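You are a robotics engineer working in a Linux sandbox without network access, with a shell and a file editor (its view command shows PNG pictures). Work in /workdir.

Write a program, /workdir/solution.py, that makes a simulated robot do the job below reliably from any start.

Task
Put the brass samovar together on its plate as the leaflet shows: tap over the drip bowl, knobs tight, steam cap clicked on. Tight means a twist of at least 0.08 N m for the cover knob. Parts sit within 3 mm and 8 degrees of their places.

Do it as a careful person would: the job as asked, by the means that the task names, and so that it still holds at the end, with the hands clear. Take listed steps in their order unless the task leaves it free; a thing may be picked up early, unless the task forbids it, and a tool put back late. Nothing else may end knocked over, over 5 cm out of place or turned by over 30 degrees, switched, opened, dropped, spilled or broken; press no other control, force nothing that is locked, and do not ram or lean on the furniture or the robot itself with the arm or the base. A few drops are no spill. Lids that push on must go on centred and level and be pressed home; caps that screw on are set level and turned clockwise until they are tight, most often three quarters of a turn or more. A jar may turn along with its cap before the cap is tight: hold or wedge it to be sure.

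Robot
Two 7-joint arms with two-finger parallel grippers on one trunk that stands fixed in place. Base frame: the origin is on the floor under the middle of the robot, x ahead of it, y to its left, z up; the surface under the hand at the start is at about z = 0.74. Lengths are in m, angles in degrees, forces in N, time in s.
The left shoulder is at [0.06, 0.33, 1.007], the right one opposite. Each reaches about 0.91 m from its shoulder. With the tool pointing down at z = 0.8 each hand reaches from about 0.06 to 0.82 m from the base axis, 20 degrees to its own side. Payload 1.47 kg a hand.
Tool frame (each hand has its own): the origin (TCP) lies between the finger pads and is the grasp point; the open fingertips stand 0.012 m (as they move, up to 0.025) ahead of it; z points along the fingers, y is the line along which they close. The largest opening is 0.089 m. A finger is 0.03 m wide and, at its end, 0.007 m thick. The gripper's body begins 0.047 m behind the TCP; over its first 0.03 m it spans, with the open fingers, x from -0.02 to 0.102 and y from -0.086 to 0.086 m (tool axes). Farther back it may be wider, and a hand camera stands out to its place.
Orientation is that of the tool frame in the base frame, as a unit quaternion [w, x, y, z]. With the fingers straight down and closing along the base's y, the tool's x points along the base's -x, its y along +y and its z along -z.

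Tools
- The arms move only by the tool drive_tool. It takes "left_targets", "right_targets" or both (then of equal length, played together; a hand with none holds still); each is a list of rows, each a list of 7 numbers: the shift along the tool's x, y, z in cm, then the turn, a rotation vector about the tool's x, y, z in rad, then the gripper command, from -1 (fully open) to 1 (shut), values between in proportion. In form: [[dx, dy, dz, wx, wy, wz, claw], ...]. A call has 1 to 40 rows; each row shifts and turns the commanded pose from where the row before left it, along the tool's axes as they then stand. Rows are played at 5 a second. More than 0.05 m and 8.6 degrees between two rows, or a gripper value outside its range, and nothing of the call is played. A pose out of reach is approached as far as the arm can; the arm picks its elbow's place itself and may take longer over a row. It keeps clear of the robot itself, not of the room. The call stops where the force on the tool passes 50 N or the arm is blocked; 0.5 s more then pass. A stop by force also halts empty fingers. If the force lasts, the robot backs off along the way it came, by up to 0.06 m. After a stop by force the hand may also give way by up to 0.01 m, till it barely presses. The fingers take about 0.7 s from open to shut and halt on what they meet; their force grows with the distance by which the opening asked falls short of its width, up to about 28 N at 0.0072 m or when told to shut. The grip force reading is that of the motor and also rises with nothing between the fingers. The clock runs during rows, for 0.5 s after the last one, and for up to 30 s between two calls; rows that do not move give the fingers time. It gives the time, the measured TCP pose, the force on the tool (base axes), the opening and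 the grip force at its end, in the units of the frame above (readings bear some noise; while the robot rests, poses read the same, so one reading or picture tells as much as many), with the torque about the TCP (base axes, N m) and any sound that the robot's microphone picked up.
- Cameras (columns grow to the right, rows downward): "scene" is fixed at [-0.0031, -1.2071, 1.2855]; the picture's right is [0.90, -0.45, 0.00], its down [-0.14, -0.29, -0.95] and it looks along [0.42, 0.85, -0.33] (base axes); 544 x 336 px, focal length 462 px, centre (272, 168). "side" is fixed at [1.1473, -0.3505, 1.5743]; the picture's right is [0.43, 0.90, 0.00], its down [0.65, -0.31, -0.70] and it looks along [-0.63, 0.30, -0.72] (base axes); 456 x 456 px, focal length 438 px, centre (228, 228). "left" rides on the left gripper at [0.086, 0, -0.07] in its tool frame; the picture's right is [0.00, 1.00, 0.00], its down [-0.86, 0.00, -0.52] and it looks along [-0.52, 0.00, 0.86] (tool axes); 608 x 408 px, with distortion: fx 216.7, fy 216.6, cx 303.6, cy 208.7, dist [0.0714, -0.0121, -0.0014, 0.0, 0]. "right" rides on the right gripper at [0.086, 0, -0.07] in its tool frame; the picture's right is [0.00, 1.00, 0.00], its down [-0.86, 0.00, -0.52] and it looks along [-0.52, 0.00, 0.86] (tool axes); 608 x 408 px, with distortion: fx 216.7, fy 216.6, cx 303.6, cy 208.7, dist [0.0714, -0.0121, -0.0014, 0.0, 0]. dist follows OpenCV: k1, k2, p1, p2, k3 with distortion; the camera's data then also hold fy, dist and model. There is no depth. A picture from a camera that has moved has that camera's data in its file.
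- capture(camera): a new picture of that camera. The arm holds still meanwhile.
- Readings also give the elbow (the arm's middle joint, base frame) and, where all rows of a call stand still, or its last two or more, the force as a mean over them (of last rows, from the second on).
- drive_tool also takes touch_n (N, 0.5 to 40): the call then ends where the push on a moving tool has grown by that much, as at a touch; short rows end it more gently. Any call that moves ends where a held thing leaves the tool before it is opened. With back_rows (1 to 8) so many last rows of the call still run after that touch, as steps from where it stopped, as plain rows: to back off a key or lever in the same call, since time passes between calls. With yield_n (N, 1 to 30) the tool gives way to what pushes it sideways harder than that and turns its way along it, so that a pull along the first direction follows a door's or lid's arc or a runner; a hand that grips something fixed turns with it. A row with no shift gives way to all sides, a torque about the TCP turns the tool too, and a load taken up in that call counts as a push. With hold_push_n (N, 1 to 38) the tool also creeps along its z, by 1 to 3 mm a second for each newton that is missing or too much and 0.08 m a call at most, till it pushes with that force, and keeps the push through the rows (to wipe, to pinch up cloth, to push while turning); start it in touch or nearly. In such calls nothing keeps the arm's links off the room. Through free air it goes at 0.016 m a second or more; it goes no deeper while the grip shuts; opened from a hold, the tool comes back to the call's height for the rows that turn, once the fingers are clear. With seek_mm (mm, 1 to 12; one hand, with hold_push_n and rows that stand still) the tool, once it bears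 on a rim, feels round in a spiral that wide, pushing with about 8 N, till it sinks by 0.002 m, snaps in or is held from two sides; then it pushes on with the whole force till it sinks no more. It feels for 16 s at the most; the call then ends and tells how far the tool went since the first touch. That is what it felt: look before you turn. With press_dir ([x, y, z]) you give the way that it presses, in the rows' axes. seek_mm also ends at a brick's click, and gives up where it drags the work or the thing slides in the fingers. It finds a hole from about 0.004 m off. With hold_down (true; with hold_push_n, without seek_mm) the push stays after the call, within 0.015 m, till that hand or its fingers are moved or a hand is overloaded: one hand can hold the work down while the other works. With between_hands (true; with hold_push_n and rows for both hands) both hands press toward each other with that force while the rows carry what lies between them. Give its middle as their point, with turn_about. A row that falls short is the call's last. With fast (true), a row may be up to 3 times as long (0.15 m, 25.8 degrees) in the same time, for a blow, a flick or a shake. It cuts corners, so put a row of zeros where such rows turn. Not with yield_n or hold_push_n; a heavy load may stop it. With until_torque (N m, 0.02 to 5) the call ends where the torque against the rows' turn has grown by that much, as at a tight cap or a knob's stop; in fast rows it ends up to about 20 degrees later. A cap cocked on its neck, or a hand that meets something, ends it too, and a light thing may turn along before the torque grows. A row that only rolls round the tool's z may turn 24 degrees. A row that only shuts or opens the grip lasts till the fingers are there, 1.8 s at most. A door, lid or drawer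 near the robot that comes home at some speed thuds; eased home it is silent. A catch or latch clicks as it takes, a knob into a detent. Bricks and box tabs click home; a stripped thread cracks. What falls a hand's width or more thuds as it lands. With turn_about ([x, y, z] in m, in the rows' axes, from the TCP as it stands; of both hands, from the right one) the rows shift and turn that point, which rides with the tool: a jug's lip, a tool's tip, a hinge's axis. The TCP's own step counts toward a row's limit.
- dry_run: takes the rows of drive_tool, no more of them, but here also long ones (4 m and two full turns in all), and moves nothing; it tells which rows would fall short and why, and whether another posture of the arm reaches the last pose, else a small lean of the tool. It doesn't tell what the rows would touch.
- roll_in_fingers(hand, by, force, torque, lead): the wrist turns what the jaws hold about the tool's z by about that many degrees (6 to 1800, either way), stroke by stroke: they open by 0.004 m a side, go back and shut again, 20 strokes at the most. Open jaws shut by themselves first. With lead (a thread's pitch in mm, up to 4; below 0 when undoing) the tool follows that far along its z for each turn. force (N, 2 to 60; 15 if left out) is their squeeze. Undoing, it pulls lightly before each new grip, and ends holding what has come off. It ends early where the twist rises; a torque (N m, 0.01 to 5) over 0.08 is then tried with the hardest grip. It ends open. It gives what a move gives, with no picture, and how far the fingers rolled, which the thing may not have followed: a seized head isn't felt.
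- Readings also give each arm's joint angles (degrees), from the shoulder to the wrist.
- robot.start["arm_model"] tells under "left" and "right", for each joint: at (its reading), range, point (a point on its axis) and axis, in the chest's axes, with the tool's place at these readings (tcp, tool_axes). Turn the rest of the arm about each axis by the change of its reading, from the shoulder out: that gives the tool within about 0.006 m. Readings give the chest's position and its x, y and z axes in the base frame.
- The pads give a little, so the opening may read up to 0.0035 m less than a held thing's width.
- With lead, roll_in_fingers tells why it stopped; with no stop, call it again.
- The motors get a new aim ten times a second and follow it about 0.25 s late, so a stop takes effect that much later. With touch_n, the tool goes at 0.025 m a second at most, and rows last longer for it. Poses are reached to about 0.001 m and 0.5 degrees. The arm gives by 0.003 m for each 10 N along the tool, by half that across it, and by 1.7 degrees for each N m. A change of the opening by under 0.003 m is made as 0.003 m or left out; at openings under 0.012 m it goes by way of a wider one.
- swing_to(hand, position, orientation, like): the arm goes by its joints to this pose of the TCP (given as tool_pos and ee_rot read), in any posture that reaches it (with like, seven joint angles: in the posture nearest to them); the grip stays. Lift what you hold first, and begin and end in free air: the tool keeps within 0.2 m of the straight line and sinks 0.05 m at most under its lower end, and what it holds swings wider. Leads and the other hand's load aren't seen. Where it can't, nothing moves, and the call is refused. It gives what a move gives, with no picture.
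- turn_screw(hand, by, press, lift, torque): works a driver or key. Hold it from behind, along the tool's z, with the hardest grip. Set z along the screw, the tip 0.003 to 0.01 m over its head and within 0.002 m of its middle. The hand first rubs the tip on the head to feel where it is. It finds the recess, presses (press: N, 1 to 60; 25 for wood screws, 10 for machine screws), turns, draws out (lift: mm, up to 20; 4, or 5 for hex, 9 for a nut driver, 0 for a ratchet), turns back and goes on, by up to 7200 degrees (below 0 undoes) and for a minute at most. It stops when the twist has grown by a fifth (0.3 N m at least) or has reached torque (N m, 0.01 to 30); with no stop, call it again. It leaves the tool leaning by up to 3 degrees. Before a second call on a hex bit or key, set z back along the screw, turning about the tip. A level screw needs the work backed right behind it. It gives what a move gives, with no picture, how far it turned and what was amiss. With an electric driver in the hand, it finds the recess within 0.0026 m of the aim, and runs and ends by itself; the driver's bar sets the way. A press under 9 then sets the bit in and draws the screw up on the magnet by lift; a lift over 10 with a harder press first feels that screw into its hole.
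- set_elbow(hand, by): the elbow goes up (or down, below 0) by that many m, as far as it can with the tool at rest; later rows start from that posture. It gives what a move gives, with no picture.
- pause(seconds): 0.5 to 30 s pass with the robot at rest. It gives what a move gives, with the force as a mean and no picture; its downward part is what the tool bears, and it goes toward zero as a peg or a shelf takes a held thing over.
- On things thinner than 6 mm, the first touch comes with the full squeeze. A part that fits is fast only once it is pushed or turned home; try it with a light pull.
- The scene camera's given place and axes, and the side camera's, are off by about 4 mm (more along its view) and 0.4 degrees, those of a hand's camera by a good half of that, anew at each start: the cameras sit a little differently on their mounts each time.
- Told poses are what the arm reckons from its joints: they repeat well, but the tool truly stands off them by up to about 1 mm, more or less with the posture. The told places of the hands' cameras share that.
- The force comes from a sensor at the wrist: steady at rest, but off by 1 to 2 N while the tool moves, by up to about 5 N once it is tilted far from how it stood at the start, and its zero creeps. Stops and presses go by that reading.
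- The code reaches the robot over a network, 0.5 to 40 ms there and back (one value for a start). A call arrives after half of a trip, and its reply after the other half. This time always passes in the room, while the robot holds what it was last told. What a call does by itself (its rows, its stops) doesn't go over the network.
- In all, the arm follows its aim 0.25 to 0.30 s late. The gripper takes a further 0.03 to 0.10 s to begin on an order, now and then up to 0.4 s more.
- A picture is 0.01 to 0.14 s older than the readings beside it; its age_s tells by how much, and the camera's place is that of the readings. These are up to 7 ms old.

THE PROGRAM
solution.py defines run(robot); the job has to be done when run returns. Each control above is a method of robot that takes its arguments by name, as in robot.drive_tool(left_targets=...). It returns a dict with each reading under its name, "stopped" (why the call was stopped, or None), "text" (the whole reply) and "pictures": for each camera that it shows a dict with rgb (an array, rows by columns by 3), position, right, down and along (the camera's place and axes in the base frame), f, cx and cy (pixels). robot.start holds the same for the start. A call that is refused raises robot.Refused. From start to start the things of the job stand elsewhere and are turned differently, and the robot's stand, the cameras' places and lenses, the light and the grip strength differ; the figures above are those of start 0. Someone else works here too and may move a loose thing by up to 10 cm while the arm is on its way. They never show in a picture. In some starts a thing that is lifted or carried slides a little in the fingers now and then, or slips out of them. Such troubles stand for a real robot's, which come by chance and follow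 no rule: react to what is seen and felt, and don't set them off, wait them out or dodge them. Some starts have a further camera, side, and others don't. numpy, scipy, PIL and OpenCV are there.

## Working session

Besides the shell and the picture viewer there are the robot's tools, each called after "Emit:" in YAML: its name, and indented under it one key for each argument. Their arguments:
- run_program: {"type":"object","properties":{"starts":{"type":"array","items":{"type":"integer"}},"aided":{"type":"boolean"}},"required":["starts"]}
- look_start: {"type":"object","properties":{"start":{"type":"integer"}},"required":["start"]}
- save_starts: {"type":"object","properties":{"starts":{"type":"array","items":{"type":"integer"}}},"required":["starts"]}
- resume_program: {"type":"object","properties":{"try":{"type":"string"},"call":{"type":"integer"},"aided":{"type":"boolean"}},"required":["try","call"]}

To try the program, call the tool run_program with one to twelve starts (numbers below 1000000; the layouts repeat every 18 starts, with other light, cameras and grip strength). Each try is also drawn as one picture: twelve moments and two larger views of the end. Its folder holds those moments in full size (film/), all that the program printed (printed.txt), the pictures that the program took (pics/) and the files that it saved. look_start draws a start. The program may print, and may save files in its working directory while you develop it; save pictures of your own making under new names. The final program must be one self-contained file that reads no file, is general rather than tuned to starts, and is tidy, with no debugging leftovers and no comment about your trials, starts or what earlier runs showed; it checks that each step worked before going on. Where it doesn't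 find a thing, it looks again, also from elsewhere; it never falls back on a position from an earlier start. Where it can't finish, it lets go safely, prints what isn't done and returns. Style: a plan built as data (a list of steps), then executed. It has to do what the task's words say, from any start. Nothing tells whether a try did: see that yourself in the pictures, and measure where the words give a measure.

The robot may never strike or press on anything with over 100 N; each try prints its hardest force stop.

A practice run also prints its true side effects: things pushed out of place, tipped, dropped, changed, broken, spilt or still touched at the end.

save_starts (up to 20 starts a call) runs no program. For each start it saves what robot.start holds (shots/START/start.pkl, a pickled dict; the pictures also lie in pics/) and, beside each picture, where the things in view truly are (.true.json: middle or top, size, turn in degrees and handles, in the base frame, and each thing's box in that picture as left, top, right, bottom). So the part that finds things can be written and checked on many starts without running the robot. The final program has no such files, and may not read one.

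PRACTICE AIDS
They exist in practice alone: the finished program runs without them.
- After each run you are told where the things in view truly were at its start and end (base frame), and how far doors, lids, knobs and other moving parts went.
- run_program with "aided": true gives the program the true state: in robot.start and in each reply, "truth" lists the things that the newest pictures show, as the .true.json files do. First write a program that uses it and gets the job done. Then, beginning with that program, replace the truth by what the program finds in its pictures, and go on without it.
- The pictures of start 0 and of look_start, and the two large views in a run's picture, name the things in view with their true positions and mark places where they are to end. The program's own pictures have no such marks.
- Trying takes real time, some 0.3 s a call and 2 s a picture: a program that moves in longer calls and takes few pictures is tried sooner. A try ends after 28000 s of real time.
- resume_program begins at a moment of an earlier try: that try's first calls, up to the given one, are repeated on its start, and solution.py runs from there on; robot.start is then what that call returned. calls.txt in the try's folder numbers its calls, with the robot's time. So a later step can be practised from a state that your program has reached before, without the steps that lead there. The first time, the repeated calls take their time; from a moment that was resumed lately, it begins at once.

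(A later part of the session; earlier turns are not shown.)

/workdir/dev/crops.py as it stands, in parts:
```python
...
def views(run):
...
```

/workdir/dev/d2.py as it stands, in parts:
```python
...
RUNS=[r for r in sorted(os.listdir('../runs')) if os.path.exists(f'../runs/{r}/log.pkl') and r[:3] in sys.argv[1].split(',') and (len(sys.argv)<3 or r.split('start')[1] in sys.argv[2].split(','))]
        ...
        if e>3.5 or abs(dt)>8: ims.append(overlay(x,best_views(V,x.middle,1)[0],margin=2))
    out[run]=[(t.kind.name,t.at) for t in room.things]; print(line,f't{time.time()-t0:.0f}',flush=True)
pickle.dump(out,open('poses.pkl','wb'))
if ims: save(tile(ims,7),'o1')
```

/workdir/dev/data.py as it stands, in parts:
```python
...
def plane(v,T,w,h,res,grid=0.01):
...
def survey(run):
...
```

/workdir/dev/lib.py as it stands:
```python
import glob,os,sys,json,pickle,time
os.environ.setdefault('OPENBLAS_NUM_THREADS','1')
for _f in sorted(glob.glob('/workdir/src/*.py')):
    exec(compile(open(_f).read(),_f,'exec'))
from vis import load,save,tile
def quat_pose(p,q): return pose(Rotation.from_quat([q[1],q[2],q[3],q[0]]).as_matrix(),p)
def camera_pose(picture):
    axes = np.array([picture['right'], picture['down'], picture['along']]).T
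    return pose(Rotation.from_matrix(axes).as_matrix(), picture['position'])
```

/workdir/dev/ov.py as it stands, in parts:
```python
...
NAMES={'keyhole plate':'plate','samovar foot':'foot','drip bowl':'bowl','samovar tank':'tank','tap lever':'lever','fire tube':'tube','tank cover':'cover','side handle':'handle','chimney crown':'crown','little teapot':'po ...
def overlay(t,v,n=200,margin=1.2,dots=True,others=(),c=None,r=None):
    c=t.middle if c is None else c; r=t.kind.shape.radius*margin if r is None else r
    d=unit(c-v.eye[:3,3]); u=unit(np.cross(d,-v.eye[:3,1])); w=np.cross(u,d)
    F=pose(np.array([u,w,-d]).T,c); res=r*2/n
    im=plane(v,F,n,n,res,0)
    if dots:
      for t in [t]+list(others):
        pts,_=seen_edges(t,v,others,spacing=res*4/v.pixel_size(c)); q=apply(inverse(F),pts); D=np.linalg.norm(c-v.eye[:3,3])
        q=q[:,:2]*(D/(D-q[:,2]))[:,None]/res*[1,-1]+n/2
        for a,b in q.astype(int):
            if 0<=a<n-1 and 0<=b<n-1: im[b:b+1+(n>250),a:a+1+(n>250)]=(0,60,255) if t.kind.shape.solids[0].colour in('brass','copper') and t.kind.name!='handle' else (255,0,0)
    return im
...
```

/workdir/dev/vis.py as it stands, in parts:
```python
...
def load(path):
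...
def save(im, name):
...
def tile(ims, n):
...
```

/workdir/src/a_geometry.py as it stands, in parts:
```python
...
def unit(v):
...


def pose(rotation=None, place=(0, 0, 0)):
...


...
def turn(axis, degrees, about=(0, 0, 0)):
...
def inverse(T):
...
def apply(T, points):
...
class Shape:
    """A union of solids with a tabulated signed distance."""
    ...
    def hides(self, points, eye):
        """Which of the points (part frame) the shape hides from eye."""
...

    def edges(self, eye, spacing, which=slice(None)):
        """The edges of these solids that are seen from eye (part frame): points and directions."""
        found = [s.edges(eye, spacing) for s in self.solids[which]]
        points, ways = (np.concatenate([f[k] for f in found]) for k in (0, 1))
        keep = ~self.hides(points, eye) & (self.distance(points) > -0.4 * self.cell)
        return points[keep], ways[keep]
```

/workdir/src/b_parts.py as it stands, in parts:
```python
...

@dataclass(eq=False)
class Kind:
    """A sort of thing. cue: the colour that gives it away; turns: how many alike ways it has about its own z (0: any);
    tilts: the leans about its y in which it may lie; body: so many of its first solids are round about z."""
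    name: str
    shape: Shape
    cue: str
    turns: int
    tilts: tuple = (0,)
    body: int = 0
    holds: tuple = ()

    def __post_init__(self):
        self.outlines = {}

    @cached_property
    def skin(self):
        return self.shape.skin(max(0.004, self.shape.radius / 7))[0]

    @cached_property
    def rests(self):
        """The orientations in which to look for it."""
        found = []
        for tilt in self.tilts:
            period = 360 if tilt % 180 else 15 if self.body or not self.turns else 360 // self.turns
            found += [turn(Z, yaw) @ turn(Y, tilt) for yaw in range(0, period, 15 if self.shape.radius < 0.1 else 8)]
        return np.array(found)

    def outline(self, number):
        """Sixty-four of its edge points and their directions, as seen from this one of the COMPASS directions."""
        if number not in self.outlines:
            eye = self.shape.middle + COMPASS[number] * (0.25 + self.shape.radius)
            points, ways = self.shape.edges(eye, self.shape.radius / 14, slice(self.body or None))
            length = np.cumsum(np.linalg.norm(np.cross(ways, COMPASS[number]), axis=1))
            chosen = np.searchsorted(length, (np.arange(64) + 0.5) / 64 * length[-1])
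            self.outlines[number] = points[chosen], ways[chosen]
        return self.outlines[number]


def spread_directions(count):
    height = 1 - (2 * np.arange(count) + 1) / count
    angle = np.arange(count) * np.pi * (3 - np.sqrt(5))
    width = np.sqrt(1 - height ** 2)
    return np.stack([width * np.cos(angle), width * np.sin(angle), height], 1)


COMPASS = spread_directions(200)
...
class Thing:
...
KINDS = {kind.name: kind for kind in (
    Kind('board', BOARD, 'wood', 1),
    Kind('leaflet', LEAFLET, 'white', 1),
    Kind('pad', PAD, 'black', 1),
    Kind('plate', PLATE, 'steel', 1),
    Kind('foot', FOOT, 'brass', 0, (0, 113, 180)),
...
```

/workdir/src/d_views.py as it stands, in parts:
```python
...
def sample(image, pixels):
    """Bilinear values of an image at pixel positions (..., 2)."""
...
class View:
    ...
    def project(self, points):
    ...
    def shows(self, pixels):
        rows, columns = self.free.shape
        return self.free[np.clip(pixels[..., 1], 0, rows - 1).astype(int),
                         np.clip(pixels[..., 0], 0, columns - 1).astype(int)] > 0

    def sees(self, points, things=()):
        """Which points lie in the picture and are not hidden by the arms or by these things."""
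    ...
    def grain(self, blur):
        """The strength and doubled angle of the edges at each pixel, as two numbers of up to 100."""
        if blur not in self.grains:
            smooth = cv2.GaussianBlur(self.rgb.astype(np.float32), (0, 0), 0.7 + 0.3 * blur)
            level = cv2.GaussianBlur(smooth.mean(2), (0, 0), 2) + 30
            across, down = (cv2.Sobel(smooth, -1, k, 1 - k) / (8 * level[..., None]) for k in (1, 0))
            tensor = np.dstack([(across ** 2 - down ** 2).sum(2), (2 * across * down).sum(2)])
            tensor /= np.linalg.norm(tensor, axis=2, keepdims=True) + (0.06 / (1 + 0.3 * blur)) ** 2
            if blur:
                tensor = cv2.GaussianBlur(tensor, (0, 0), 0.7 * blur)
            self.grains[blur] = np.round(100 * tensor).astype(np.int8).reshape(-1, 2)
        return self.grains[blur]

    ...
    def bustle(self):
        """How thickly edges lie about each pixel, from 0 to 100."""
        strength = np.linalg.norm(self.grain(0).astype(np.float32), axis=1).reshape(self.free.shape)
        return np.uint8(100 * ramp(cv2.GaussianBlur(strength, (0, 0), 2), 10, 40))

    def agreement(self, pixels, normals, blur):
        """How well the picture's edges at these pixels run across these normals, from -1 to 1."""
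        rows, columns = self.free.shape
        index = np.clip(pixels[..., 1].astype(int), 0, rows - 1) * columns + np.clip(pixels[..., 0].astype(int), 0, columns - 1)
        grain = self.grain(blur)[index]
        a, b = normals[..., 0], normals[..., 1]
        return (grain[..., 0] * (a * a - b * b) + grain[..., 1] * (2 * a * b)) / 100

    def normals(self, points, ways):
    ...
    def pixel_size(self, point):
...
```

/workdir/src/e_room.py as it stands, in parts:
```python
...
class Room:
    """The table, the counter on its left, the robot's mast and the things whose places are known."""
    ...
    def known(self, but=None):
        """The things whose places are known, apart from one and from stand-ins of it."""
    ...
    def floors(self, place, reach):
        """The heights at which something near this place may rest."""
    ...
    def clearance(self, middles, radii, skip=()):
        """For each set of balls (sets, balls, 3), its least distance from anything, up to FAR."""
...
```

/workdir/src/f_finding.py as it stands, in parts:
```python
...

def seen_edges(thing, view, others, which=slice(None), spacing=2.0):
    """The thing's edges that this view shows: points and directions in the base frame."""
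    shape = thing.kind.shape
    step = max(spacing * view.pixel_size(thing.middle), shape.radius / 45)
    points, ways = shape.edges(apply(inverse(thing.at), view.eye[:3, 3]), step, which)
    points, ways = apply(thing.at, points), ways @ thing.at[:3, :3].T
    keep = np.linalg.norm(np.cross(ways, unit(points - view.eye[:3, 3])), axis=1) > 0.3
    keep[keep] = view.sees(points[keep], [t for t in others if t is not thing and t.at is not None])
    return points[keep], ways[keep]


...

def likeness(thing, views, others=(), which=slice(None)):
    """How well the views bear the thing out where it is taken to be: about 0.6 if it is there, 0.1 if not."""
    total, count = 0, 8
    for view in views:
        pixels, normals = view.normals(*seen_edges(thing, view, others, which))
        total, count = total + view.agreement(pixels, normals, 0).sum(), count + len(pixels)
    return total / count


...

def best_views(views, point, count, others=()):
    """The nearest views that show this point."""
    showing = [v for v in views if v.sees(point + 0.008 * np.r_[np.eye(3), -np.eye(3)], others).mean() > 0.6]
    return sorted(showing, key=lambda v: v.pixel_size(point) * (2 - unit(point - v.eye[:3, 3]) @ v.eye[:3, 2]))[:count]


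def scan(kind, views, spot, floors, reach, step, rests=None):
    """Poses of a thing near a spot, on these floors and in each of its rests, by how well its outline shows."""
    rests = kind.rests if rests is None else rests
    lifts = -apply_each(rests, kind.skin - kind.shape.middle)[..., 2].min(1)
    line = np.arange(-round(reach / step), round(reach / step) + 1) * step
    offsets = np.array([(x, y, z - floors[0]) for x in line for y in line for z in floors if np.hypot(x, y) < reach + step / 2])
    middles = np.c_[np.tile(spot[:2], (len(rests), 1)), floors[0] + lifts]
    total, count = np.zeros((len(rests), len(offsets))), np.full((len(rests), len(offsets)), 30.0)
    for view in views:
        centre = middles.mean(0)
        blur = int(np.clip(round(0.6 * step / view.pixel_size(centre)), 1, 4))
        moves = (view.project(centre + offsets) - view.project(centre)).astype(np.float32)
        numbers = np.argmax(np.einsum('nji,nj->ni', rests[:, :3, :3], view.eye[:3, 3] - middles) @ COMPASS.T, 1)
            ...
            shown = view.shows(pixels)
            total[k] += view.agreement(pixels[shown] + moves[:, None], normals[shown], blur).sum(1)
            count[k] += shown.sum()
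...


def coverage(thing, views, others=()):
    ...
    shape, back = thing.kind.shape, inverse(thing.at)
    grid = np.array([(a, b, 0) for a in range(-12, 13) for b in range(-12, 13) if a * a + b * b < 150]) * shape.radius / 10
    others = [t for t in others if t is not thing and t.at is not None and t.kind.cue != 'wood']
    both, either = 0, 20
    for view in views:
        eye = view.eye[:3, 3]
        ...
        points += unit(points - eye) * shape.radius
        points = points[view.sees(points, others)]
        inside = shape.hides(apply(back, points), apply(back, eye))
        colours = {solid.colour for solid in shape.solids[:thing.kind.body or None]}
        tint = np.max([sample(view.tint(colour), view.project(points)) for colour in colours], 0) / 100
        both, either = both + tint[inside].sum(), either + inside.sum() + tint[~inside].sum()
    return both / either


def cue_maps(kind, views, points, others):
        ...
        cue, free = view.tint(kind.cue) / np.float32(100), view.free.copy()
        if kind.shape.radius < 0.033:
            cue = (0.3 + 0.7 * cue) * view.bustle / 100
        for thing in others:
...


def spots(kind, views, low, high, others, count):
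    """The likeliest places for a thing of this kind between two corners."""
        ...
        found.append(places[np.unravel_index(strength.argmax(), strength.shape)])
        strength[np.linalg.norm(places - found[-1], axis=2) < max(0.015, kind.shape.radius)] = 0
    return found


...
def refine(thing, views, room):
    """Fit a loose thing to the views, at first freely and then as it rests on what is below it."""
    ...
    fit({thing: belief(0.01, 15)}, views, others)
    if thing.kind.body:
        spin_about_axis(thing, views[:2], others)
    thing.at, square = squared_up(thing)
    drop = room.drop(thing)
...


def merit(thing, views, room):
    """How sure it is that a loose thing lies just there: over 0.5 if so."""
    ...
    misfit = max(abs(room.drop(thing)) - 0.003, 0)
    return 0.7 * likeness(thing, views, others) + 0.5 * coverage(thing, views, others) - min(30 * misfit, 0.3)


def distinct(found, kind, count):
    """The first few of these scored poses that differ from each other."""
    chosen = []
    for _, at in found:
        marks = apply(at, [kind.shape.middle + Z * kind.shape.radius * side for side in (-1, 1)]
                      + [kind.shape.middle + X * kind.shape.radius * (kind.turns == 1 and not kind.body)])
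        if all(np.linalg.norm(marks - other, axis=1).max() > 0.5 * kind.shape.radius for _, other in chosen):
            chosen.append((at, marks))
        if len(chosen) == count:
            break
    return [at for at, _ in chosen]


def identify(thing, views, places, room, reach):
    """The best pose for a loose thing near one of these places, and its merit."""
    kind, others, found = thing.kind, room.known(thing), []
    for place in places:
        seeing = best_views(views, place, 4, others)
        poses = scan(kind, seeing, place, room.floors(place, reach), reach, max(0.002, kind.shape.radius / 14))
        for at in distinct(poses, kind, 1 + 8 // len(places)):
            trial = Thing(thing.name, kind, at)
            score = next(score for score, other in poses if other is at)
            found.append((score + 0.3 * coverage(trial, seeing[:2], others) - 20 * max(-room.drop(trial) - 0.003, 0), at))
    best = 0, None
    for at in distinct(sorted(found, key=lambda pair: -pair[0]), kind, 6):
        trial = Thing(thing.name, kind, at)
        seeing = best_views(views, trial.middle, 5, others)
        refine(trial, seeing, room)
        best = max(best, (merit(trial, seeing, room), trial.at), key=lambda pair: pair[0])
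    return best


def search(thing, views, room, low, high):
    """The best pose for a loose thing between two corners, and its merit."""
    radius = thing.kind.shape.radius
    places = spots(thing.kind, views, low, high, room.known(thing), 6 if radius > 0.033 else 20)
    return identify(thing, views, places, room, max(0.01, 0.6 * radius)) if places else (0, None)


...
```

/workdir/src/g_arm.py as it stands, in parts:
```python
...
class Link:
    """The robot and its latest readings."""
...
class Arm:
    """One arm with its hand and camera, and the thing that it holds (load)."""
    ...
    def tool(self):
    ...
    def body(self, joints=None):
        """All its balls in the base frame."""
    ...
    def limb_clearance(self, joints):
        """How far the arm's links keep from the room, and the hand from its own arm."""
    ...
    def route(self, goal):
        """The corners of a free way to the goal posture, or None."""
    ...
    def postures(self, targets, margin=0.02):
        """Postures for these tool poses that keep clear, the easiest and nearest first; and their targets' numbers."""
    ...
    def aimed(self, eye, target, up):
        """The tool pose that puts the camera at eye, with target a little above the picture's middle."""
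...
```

```bash
cd /workdir; python3 - <<'E'
p='src/b_parts.py'; s=open(p).read()
a=s.index('@dataclass(eq=False)\nclass Kind'); b=s.index('def spread_directions')
s=s[:a]+'''@dataclass(eq=False)
class Kind:
    """A sort of thing. cue: the colour that gives it away; turns: how many alike ways it has about its z (0: any);
    tilts: the leans about its y in which it may lie; body: so many of its first solids are round about z."""
    name: str
    shape: Shape
    cue: str
    turns: int
    tilts: tuple = (0,)
    body: int = 0
    holds: tuple = ()

    @cached_property
    def core(self):
        """The same without what sticks out from its round body."""
        if not self.body:
            return self
        return Kind(self.name, Shape(*self.shape.solids[:self.body]), self.cue, 0, self.tilts)

    @cached_property
    def skin(self):
        return self.shape.skin(max(0.004, self.shape.radius / 7))[0]

    @cached_property
    def rests(self):
        """The orientations in which to look for it."""
        found = []
        for tilt in self.tilts:
            period = 360 if tilt % 180 else 360 // (self.turns or 360)
            found += [turn(Z, yaw) @ turn(Y, tilt) for yaw in range(0, period, 15)]
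        return np.array(found)

    @cache
    def outline(self, number):
        """Forty-eight of its edge points and their directions, as seen from this one of the COMPASS directions."""
        eye = self.shape.middle + COMPASS[number] * (0.25 + self.shape.radius)
        points, ways = self.shape.edges(eye, self.shape.radius / 14)
        length = np.linalg.norm(np.cross(ways, COMPASS[number]), axis=1) * self.shape.boldness(points, ways, eye)
        chosen = np.searchsorted(np.cumsum(length), (np.arange(48) + 0.5) / 48 * length.sum())
        return points[chosen], ways[chosen]


'''+s[b:]
open(p,'w').write(s)
p='src/a_geometry.py'; s=open(p).read()
s=s.replace('''    def edges(self, eye, spacing, which''','''    def boldness(self, points, ways, eye):
        """How clearly these edges should show from eye: fully on the silhouette, less so within it."""
        rays = unit(points - eye)
        aside = unit(np.cross(rays, ways)) * 2.5 * self.cell
        behind = points + rays * 2 * self.radius
        inner = self.hides(np.r_[behind + aside, behind - aside], eye).reshape(2, -1).all(0)
        return np.where(inner, 0.2 if self.radius < 0.02 else 0.5, 1.0)

    def edges(self, eye, spacing, which''')
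open(p,'w').write(s)
p='src/d_views.py'; s=open(p).read()
s=s.replace('''        index = np.clip(pixels[..., 1].astype(int), 0, rows - 1) * columns + np.clip(pixels[..., 0].astype(int), 0, columns - 1)
        grain = self.grain(blur)[index]
        a, b = normals[..., 0], normals[..., 1]
        return (grain[..., 0] * (a * a - b * b) + grain[..., 1] * (2 * a * b)) / 100
''','''        index = pixels[..., 1].astype(np.int32) * columns + pixels[..., 0].astype(np.int32)
        upright, slanted = (plane.take(index, mode='clip') for plane in self.grain(blur))
        a, b = normals.T.astype(np.float32)
        return upright * ((a * a - b * b) / 100) + slanted * (a * b / 50)
''')
s=s.replace("        rows, columns = self.free.shape\n        index = pixels","        columns = self.free.shape[1]\n        index = pixels")
s=s.replace("np.round(100 * tensor).astype(np.int8).reshape(-1, 2)","np.round(100 * tensor).astype(np.int8).reshape(-1, 2).T.copy()")
s=s.replace("np.linalg.norm(self.grain(0).astype(np.float32), axis=1)","np.hypot(*self.grain(0).astype(np.float32))")
open(p,'w').write(s)
p='src/f_finding.py'; s=open(p).read()
a=s.index('def likeness'); b=s.index('def best_views')
s=s[:a]+'''def evidence(thing, views, others=(), which=slice(None)):
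    """How much of the thing's edges the views bear out, and how much of them they should show (in metres)."""
    back, borne, due = inverse(thing.at), 0, 0
    for view in views:
        points, ways = seen_edges(thing, view, others, which)
        weights = thing.kind.shape.boldness(apply(back, points), ways @ thing.at[:3, :3], apply(back, view.eye[:3, 3]))
        weights *= edge_spacing(thing, view)
        borne, due = borne + view.agreement(*view.normals(points, ways), 0) @ weights, due + weights.sum()
    return borne, due


def likeness(thing, views, others=()):
    """How well the views bear the thing out where it is taken to be: about 0.6 if it is there, 0.1 if not."""
    borne, due = evidence(thing, views, others)
    return borne / max(due, thing.kind.shape.radius * min(4 * len(views), 12))


def spin_about_axis(thing, views, others):
    """Turn a thing with a round body about its axis to where its other solids show best."""
    def gain(at):
        borne, due = evidence(Thing(thing.name, thing.kind, at), views, others, slice(thing.kind.body, None))
        return borne - 0.15 * due

    for angles in (range(0, 360, 5), range(-3, 4)):
        thing.at = max((thing.at @ turn(Z, angle) for angle in angles), key=gain)


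'''+s[b:]
s=s.replace('''def seen_edges(thing, view, others, which=slice(None), spacing=2.0):''','''def edge_spacing(thing, view):
    return max(2 * view.pixel_size(thing.middle), thing.kind.shape.radius / 45)


def seen_edges(thing, view, others, which=slice(None)):''')
s=s.replace('''    shape = thing.kind.shape
    step = max(spacing * view.pixel_size(thing.middle), shape.radius / 45)
    points, ways = shape.edges(apply(inverse(thing.at), view.eye[:3, 3]), step, which)''','''    points, ways = thing.kind.shape.edges(apply(inverse(thing.at), view.eye[:3, 3]), edge_spacing(thing, view), which)''')
s=s.replace("[t for t in others if t is not thing and t.at is not None])\n    return points[keep]","[t for t in others if t.name != thing.name])\n    return points[keep]")
s=s.replace("if a * a + b * b < 150]) * shape.radius / 10","if a * a + b * b < 150]) * shape.radius / 8")
s=s.replace("    others = [t for t in others if t is not thing and t.at is not None and t.kind.cue != 'wood']\n","    others = [t for t in others if t.kind.cue != 'wood']\n")
s=s.replace("shape.solids[:thing.kind.body or None]}","shape.solids}")
s=s.replace('''    if thing.kind.body:
        spin_about_axis(thing, views[:2], others)
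    thing.at, square''','''    thing.at, square''')
a=s.index('def distinct'); b=s.index('def search(')
s=s[:a]+'''def distinct(found, kind, count):
    """The best few of these pairs of score and pose that differ from each other."""
    reach = kind.shape.radius
    marks = kind.shape.middle + reach * np.array([Z, -Z, X * (kind.turns == 1)])
    chosen = []
    for score, at in sorted(found, key=lambda pair: -pair[0]):
        if all(np.linalg.norm(apply(at - other, marks), axis=1).max() > 0.7 * reach for _, other in chosen):
            chosen.append((score, at))
        if len(chosen) == count:
            break
    return chosen


def identify(thing, views, places, room, reach):
    """The merit of the best pose for a loose thing near one of these places, and that pose."""
    kind, others, found = thing.kind.core, room.known(thing), []
    for place in places:
        found += distinct(scan(kind, best_views(views, place, 4, others), place, room.floors(place, reach), reach), kind, 5)
    trials = [Thing(thing.name, kind, at) for _, at in distinct(found, kind, 16)]
    found = [(merit(trial, best_views(views, trial.middle, 3, others), room, 0.3), trial.at) for trial in trials]
    trials = [Thing(thing.name, kind, at) for _, at in distinct(found, kind, 3 if kind.shape.radius > 0.033 else 6)]
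    merits = []
    for trial in trials:
        seeing = best_views(views, trial.middle, 5, others)
        refine(trial, seeing, room)
        merits.append(merit(trial, seeing, room))
    best = Thing(thing.name, thing.kind, trials[np.argmax(merits)].at)
    if thing.kind.body:
        seeing = best_views(views, best.middle, 5, others)
        spin_about_axis(best, seeing[:3], others)
        refine(best, seeing, room)
    return max(merits), best.at


'''+s[b:]
s=s.replace("def merit(thing, views, room):","def merit(thing, views, room, weight=0.7):").replace("return 0.7 * likeness(thing, views, others) + 0.5","return weight * likeness(thing, views, others) + 0.5")
s=s.replace("def scan(kind, views, spot, floors, reach, step, rests=None):","def scan(kind, views, spot, floors, reach, step=None, rests=None):")
s=s.replace("    rests = kind.rests if rests is None else rests\n","    rests, step = kind.rests if rests is None else rests, step or max(0.002, kind.shape.radius / 14)\n")
s=s.replace("pixels[shown] + moves[:, None]","pixels[shown].astype(np.float32) + moves[:, None]").replace("len(offsets)), 30.0)","len(offsets)), 25.0)")
s=s.replace("    radius = thing.kind.shape.radius\n    places = spots(thing.kind, views, low, high, room.known(thing), 6 if radius > 0.033 else 20)","    radius = thing.kind.core.shape.radius\n    places = spots(thing.kind.core, views, low, high, room.known(thing), 8 if radius > 0.033 else 16)")
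open(p,'w').write(s)
p='dev/ov.py'; s=open(p).read()
s=s.replace("pts,_=seen_edges(t,v,others,spacing=res*4/v.pixel_size(c))","pts,_=t.kind.shape.edges(apply(inverse(t.at),v.eye[:3,3]),res*4); pts=apply(t.at,pts); pts=pts[v.sees(pts,[o for o in others if o is not t])] if len(others) else pts")
open(p,'w').write(s)
E
cd dev; (python3 d2.py 007 0,1,2,5 > a.txt &  python3 d2.py 007 12,13,14,17 > b.txt; wait); cat a.txt b.txt
```

```text
Traceback (most recent call last):
  File "/workdir/dev/d2.py", line 21, in <module>
    x=Thing(n+str(i),KINDS[n]); m,x.at=search(x,V,room,b+(-.2,-.55,-.012),b+(.38,.56,0))
                                       ~~~~~~^^^^^^^^^^^^^^^^^^^^^^^^^^^^^^^^^^^^^^^^^^^
  File "/workdir/src/f_finding.py", line 221, in search
    return identify(thing, views, places, room, max(0.01, 0.6 * radius)) if places else (0, None)
           ~~~~~~~~^^^^^^^^^^^^^^^^^^^^^^^^^^^^^^^^^^^^^^^^^^^^^^^^^^^^^
  File "/workdir/src/f_finding.py", line 202, in identify
    found = [(merit(trial, best_views(views, trial.middle, 3, others), room, 0.3), trial.at) for trial in trials]
              ~~~~~^^^^^^^^^^^^^^^^^^^^^^^^^^^^^^^^^^^^^^^^^^^^^^^^^^^^^^^^^^^^^^
  File "/workdir/src/f_finding.py", line 180, in merit
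    return weight * likeness(thing, views, others) + 0.5 * coverage(thing, views, others) - min(30 * misfit, 0.3)
                    ~~~~~~~~^^^^^^^^^^^^^^^^^^^^^^
  File "/workdir/src/f_finding.py", line 59, in likeness
    return borne / max(due, thing.kind.shape.radius * min(4 * len(views), 12))
           ~~~~~~^~~~~~~~~~~~~~~~~~~~~~~~~~~~~~~~~~~~~~~~~~~~~~~~~~~~~~~~~~~~~
ZeroDivisionError: division by zero
Traceback (most recent call last):
  File "/workdir/dev/d2.py", line 21, in <module>
    x=Thing(n+str(i),KINDS[n]); m,x.at=search(x,V,room,b+(-.2,-.55,-.012),b+(.38,.56,0))
                                       ~~~~~~^^^^^^^^^^^^^^^^^^^^^^^^^^^^^^^^^^^^^^^^^^^
  File "/workdir/src/f_finding.py", line 221, in search
    return identify(thing, views, places, room, max(0.01, 0.6 * radius)) if places else (0, None)
           ~~~~~~~~^^^^^^^^^^^^^^^^^^^^^^^^^^^^^^^^^^^^^^^^^^^^^^^^^^^^^
  File "/workdir/src/f_finding.py", line 202, in identify
    found = [(merit(trial, best_views(views, trial.middle, 3, others), room, 0.3), trial.at) for trial in trials]
              ~~~~~^^^^^^^^^^^^^^^^^^^^^^^^^^^^^^^^^^^^^^^^^^^^^^^^^^^^^^^^^^^^^^
  File "/workdir/src/f_finding.py", line 180, in merit
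    return weight * likeness(thing, views, others) + 0.5 * coverage(thing, views, others) - min(30 * misfit, 0.3)
                    ~~~~~~~~^^^^^^^^^^^^^^^^^^^^^^
  File "/workdir/src/f_finding.py", line 59, in likeness
    return borne / max(due, thing.kind.shape.radius * min(4 * len(views), 12))
           ~~~~~~^~~~~~~~~~~~~~~~~~~~~~~~~~~~~~~~~~~~~~~~~~~~~~~~~~~~~~~~~~~~~
ZeroDivisionError: division by zero
```

```bash
cd /workdir; sed -i 's/min(4 \* len(views), 12))/np.clip(4 * len(views), 4, 12))/' src/f_finding.py; cd dev; sed -i "s/^pickle.dump(out,open('poses.pkl','wb'))//; s/print(line,f't/pickle.dump(out[run],open(f'..\/runs\/{run}\/poses.pkl','wb')); print(line,f't/; s/save(tile(ims,7),'o1')/save(tile(ims,7),'o'+sys.argv[3])/" d2.py; (python3 d2.py 007 0,1,2,5 1 > a.txt &  python3 d2.py 007 12,13,14,17 2 > b.txt; wait); cat a.txt b.txt
```

```text
start0 plate 0.60 1.6 t2 leaflet 0.53 [ 0.313 -0.285] -8 t3 tank 0.96 pot 0.78 tube 0.84 cover 0.75 foot 0.78 bowl 0.83 crown 0.62 lid 0.75 handle 0.77 handle 0.69 lever 0.72 knob 0.84 knob 0.77 cap 0.53 t57
start1 plate 0.55 2.2 t1 leaflet 0.54 [ 0.337 -0.249] 2 t2 tank 0.96 pot 0.80 tube 0.88 cover 0.67 foot 0.79 bowl 0.81 crown 0.58 lid 0.79 handle 0.72 handle 0.66 lever 0.56 knob 0.91 knob 0.83 cap 0.59 t45
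start2 plate 0.65 1.7 t1 leaflet 0.58 [ 0.314 -0.282] 6 t1 tank 0.96 pot 0.73 tube 0.89 cover 0.69 foot 0.84 bowl 0.79 crown 0.67 lid 0.66 handle 0.69 handle 0.57 lever 0.65 knob 0.79 knob 0.75 cap 0.60 t44
start5 plate 0.64 1.7 t1 leaflet 0.53 [ 0.323 -0.298] -3 t2 tank 0.86 pot 0.68 tube 0.82 cover 0.76 foot 0.76 bowl 0.81 crown 0.46 !441.7mm 84d lid 0.70 handle 0.75 handle 0.64 lever 0.51 knob 0.84 knob 0.78 cap 0.59 t42
start12 plate 0.65 1.7 t2 leaflet 0.53 [ 0.334 -0.24 ] -6 t3 tank 0.93 pot 0.77 tube 0.92 cover 0.76 foot 0.80 bowl 0.80 crown 0.81 lid 0.63 handle 0.83 handle 0.60 lever 0.41 knob 0.88 knob 0.85 cap 0.59 t55
start13 plate 0.61 1.8 t1 leaflet 0.58 [ 0.335 -0.227] 3 t2 tank 0.94 pot 0.72 tube 0.81 cover 0.76 foot 0.79 bowl 0.75 crown 0.67 lid 0.66 handle 0.74 handle 0.45 !416.2mm 83d lever 0.61 knob 0.81 knob 0.75 cap 0.60 t43
start14 plate 0.57 1.6 t1 leaflet 0.62 [ 0.312 -0.281] -1 t2 tank 0.79 pot 0.75 tube 0.91 cover 0.64 foot 0.77 bowl 0.79 crown 0.50 !431.9mm 81d lid 0.68 handle 0.83 handle 0.57 lever 0.55 knob 0.80 knob 0.80 cap 0.65 t41
start17 plate 0.65 2.4 t1 leaflet 0.53 [ 0.337 -0.268] 2 t2 tank 0.94 pot 0.68 tube 0.88 cover 0.68 foot 0.78 bowl 0.76 crown 0.60 lid 0.69 handle 0.80 handle 0.73 lever 0.50 knob 0.83 knob 0.75 cap 0.46 t42
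```

```bash
cd /workdir; python3 - <<'E'
p='src/f_finding.py'; s=open(p).read()
s=s.replace('''    both, either = 0, 20
''','''    both, either, whole = 0, 0, [20]
''')
s=s.replace('''        points = points[view.sees(points, others)]
        inside = shape.hides(apply(back, points), apply(back, eye))
''','''        inside, seen = shape.hides(apply(back, points), apply(back, eye)), view.sees(points, others)
        whole.append(inside.sum())
        points, inside = points[seen], inside[seen]
''')
s=s.replace("    return both / either\n","    return both / max(either, max(whole) * np.clip(0.7 * len(views), 1, 2.5))\n")
s=s.replace('''        if kind.shape.radius < 0.033:
            cue = (0.3 + 0.7 * cue) * view.bustle / 100''','''        if kind.shape.radius < 0.055:
            cue = (0.4 + 0.6 * cue) * view.bustle / 100''')
s=s.replace("8 if radius > 0.033 else 16)","6 if radius > 0.055 else 16)")
open(p,'w').write(s)
E
cd dev;  (python3 d2.py 007 0,1,2,5 1 > a.txt &  python3 d2.py 007 12,13,14,17 2 > b.txt; wait); cat a.txt b.txt; cat > tmp.py <<'E'
from ov import *
ims=[]
for run in RUNS:
    V,th=survey(run); P=[Thing(n,KINDS[n],a) for n,a in pickle.load(open(f'../runs/{run}/poses.pkl','rb'))]
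    for t in P:
        if t.name=='lever': ims+=[overlay(t,v,n=160,margin=1.3) for v in best_views(V,t.middle,2)]
V,th=survey('007_start13')
for t in th:
    if t['name']=='side handle': ims+=[overlay(P[0],v,n=160,c=np.array(t['centre']),r=.06,dots=False) for v in best_views(V,np.array(t['centre']),4)]
save(tile(ims[:24],8),'o1')
E
python3 tmp.py
```

```text
start0 plate 0.60 1.6 t2 leaflet 0.53 [ 0.313 -0.285] -8 t3 tank 0.97 pot 0.78 tube 0.85 cover 0.75 foot 0.79 bowl 0.83 crown 0.63 lid 0.75 handle 0.78 handle 0.70 lever 0.73 knob 0.85 knob 0.78 cap 0.54 t55
start1 plate 0.55 2.2 t1 leaflet 0.54 [ 0.337 -0.249] 2 t2 tank 0.98 pot 0.81 tube 0.92 cover 0.68 foot 0.79 bowl 0.82 crown 0.59 lid 0.79 handle 0.73 handle 0.66 lever 0.57 knob 0.92 knob 0.84 cap 0.60 t45
start2 plate 0.65 1.7 t1 leaflet 0.58 [ 0.314 -0.282] 6 t2 tank 0.97 pot 0.75 tube 0.92 cover 0.70 foot 0.85 bowl 0.80 crown 0.67 lid 0.66 handle 0.70 handle 0.57 lever 0.66 knob 0.80 knob 0.76 cap 0.60 t47
start5 plate 0.64 1.7 t1 leaflet 0.53 [ 0.323 -0.298] -3 t2 tank 0.87 pot 0.68 tube 0.83 cover 0.76 foot 0.77 bowl 0.82 crown 0.66 lid 0.70 handle 0.77 handle 0.43 !240.1mm 111d lever 0.51 knob 0.78 knob 0.56 !664.0mm 11d cap 0.60 t46
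start12 plate 0.65 1.7 t2 leaflet 0.53 [ 0.334 -0.24 ] -6 t3 tank 0.94 pot 0.78 tube 0.95 cover 0.76 foot 0.81 bowl 0.81 crown 0.82 lid 0.64 handle 0.84 handle 0.60 lever 0.41 knob 0.89 knob 0.86 cap 0.60 t56
start13 plate 0.61 1.8 t1 leaflet 0.58 [ 0.335 -0.227] 3 t2 tank 0.95 pot 0.74 tube 0.84 cover 0.76 foot 0.80 bowl 0.75 crown 0.63 lid 0.65 handle 0.75 handle 0.51 lever 0.62 knob 0.82 knob 0.76 cap 0.61 t47
start14 plate 0.57 1.6 t1 leaflet 0.62 [ 0.312 -0.281] -1 t2 tank 0.79 pot 0.78 tube 0.94 cover 0.65 foot 0.78 bowl 0.80 crown 0.47 !440.0mm 83d lid 0.70 handle 0.85 handle 0.58 lever 0.55 knob 0.81 knob 0.81 cap 0.65 t46
start17 plate 0.65 2.4 t1 leaflet 0.53 [ 0.337 -0.268] 2 t2 tank 0.96 pot 0.69 tube 0.91 cover 0.68 foot 0.79 bowl 0.77 crown 0.61 lid 0.70 handle 0.82 handle 0.74 lever 0.50 knob 0.84 knob 0.76 cap 0.46 t46
```

View /workdir/v/o1.png

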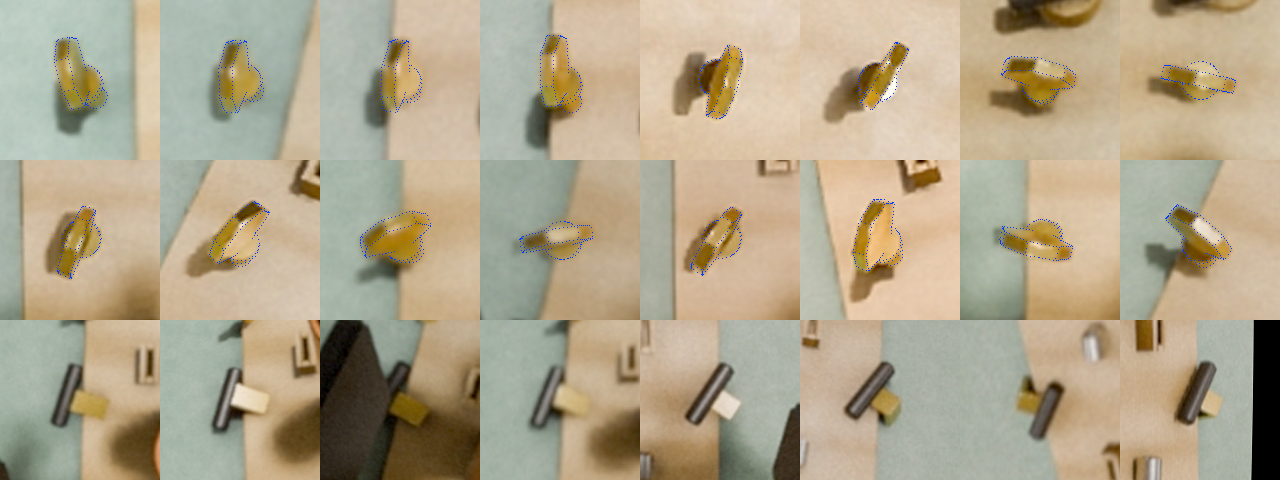

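```bash
cd /workdir/dev; cat > d4.py <<'E'
from ov import *
import sys
def setup(run):
    V,th=survey(run); room=Room(); room.things=[Thing(n+str(i),KINDS[n],a) for i,(n,a) in enumerate(pickle.load(open(f'../runs/{run}/poses.pkl','rb')))]
    b=room.things[0].at[:3,3]; room.counter=b[1]+.62; V=[v for v in V if v.tag!='start']
    for h in('left','right'):
        c=[]
        for v in V:
            if v.hand==h:
                p=b+np.random.uniform(-1,1,(300,3))*(.16,.43,0); c.append(sample(v.rgb,v.project(p[v.sees(p)])))
        [v for v in V if v.hand==h][0].camera.wood=np.median(np.concatenate(c),0)
    return V,th,room,b
if __name__=='__main__':
  ims=[]
  for run,idx in(('007_start5',12),('007_start14',9)):
    V,th,room,b=setup(run); x=room.things[idx]; room.things=room.things[:idx]
    S=spots(x.kind.core,V,b+(-.2,-.55,-.012),b+(.38,.56,0),room.known(x),40)
    for t in {tuple(t['centre']):t for t in th if NAMES.get(t['name'])==x.kind.name}.values():
        d=[np.linalg.norm((s-t['centre'])[:2]) for s in S]; k=np.argmin(d); m,at=identify(x,V,[S[k]],room,.6*x.kind.shape.radius)
        print(run,t['centre'],k,d[k],m,len(S),[round(s,2) for s,_ in distinct(scan(x.kind,best_views(V,S[k],4,room.known(x)),S[k],room.floors(S[k],.02),.6*x.kind.shape.radius),x.kind,5)])
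        ims+=[overlay(Thing('a',x.kind,at),v,n=160,margin=1.5) for v in best_views(V,np.array(t['centre']),4)]
    ims+=[overlay(x,v,n=160,margin=1.5) for v in best_views(V,x.middle,4)]
  save(tile(ims,8),'o1')
E
python3 d4.py
```

```text
007_start5 [0.634, 0.413, 0.769] 4 0.0229893332981396 0.1487503253760936 40 [np.float64(0.21), np.float64(0.21), np.float64(0.2), np.float64(0.2), np.float64(0.19)]
007_start5 [0.531, -0.191, 0.757] 39 0.05153252246831017 0.042366848994763014 40 [np.float64(0.2), np.float64(0.19), np.float64(0.18), np.float64(0.18), np.float64(0.17)]
007_start14 [0.52, -0.12, 0.77] 2 0.0034555089327615958 0.637966463908384 40 [np.float64(0.53), np.float64(0.49), np.float64(0.36), np.float64(0.34), np.float64(0.3)]
```

```bash
cd /workdir; python3 - <<'E'
p='src/f_finding.py'; s=open(p).read()
s=s.replace('''    trials = [Thing(thing.name, kind, at) for _, at in distinct(found, kind, 16)]
    found = [(merit(trial, best_views(views, trial.middle, 3, others), room, 0.3), trial.at) for trial in trials]
    trials = [Thing(thing.name, kind, at) for _, at in distinct(found, kind, 3 if kind.shape.radius > 0.033 else 6)]
''','''    trials = [(score, Thing(thing.name, kind, at)) for score, at in distinct(found, kind, 14)]
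    found = [(score + merit(trial, best_views(views, trial.middle, 3, others), room) / 2, trial.at) for score, trial in trials]
    trials = [Thing(thing.name, kind, at) for _, at in distinct(found, kind, 3 if kind.shape.radius > 0.033 else 5)]
''')
s=s.replace("def merit(thing, views, room, weight=0.7):","def merit(thing, views, room):").replace("return weight * likeness(","return 0.7 * likeness(")
s=s.replace("max(0.01, 0.6 * radius)) if places","max(0.012, 0.8 * radius)) if places").replace("< max(0.015, kind.shape.radius)] = 0","< max(0.013, 0.8 * kind.shape.radius)] = 0")
s=s.replace("step or max(0.002, kind.shape.radius / 14)","step or max(0.002, kind.shape.radius / 12)")
s=s.replace("6 if radius > 0.055 else 16)","5 if radius > 0.055 else 18)")
open(p,'w').write(s)
E
cd dev;  (python3 d2.py 007 0,1,2,5 1 > a.txt &  python3 d2.py 007 12,13,14,17 2 > b.txt; wait); cat a.txt b.txt | cut -d' ' -f1,11-; cat > k3.py <<'E'
from lib import *
class Fake:
    Refused=KeyError
    def __init__(s,n): s.start=pickle.load(open(f'../shots/{n}/start.pkl','rb'))
r=Fake(3); link=Link(r); room=Room(); L,R=Arm(link,room,'left'),Arm(link,room,'right'); L.other,R.other=R,L
def goal(a):
    T=np.array([a.aimed((.36,.3*a.outward,1.2),(.55,.2*a.outward,.75),apply(turn(Z,k),X)) for k in(0,10,-10,25,-25)]); q,w=a.postures(T); return q[np.argmin(w)]
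r.start['right_joint angles']=goal(R)
g=goal(L); print(L.joints,g,L.clearance(np.array([L.joints,g])),L.limb_clearance(np.array([L.joints,g])),L.tool[:3,3]); print(L.route(g))
E
python3 k3.py
```

```text
start0 -8 t3 tank 0.98 pot 0.79 tube 0.84 cover 0.75 foot 0.79 bowl 0.83 crown 0.63 lid 0.74 handle 0.78 handle 0.70 lever 0.73 knob 0.85 knob 0.78 cap 0.54 t58
start1 2 t2 tank 0.98 pot 0.79 tube 0.91 cover 0.68 foot 0.80 bowl 0.82 crown 0.59 lid 0.78 handle 0.73 handle 0.67 lever 0.57 knob 0.92 knob 0.84 cap 0.60 t48
start2 6 t2 tank 0.97 pot 0.74 tube 0.92 cover 0.70 foot 0.85 bowl 0.80 crown 0.67 lid 0.66 handle 0.70 handle 0.58 lever 0.66 knob 0.80 knob 0.76 cap 0.60 t53
start5 -3 t2 tank 0.88 pot 0.68 tube 0.83 cover 0.76 foot 0.77 bowl 0.81 crown 0.66 lid 0.70 handle 0.76 handle 0.64 lever 0.51 knob 0.85 knob 0.78 cap 0.60 t47
start12 ] -6 t3 tank 0.93 pot 0.79 tube 0.95 cover 0.76 foot 0.81 bowl 0.81 crown 0.82 lid 0.64 handle 0.84 handle 0.60 lever 0.44 !99.6mm 95d knob 0.89 knob 0.86 cap 0.60 t59
start13 3 t2 tank 0.95 pot 0.72 tube 0.84 cover 0.76 foot 0.80 bowl 0.75 crown 0.68 lid 0.67 handle 0.75 handle 0.51 lever 0.62 knob 0.82 knob 0.76 cap 0.61 t49
start14 -1 t2 tank 0.79 pot 0.73 tube 0.94 cover 0.64 foot 0.77 bowl 0.80 crown 0.64 lid 0.68 handle 0.85 handle 0.58 lever 0.55 knob 0.81 knob 0.81 cap 0.65 t47
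start17 2 t1 tank 0.96 pot 0.71 tube 0.91 cover 0.68 foot 0.79 bowl 0.77 crown 0.61 lid 0.70 handle 0.81 handle 0.74 lever 0.50 knob 0.84 knob 0.75 cap 0.46 t49
[ 104.8  -29.7  -75.6  115.5  -29.8   74.8 -140.1] [ -28.37621878  -45.26331619    9.60289592  136.44627206 -145.79089904
  -57.54138692  154.17701114] [-0.01134282  0.04      ] [-0.01134282  0.04      ] [0.4936 0.204  0.9962]
[[  17.72876201  -16.50702335    0.57416291  124.61094628  -52.54313308
    31.57297121   33.24788167]
 [ -28.37621878  -45.26331619    9.60289592  136.44627206 -145.79089904
   -57.54138692  154.17701114]]
```

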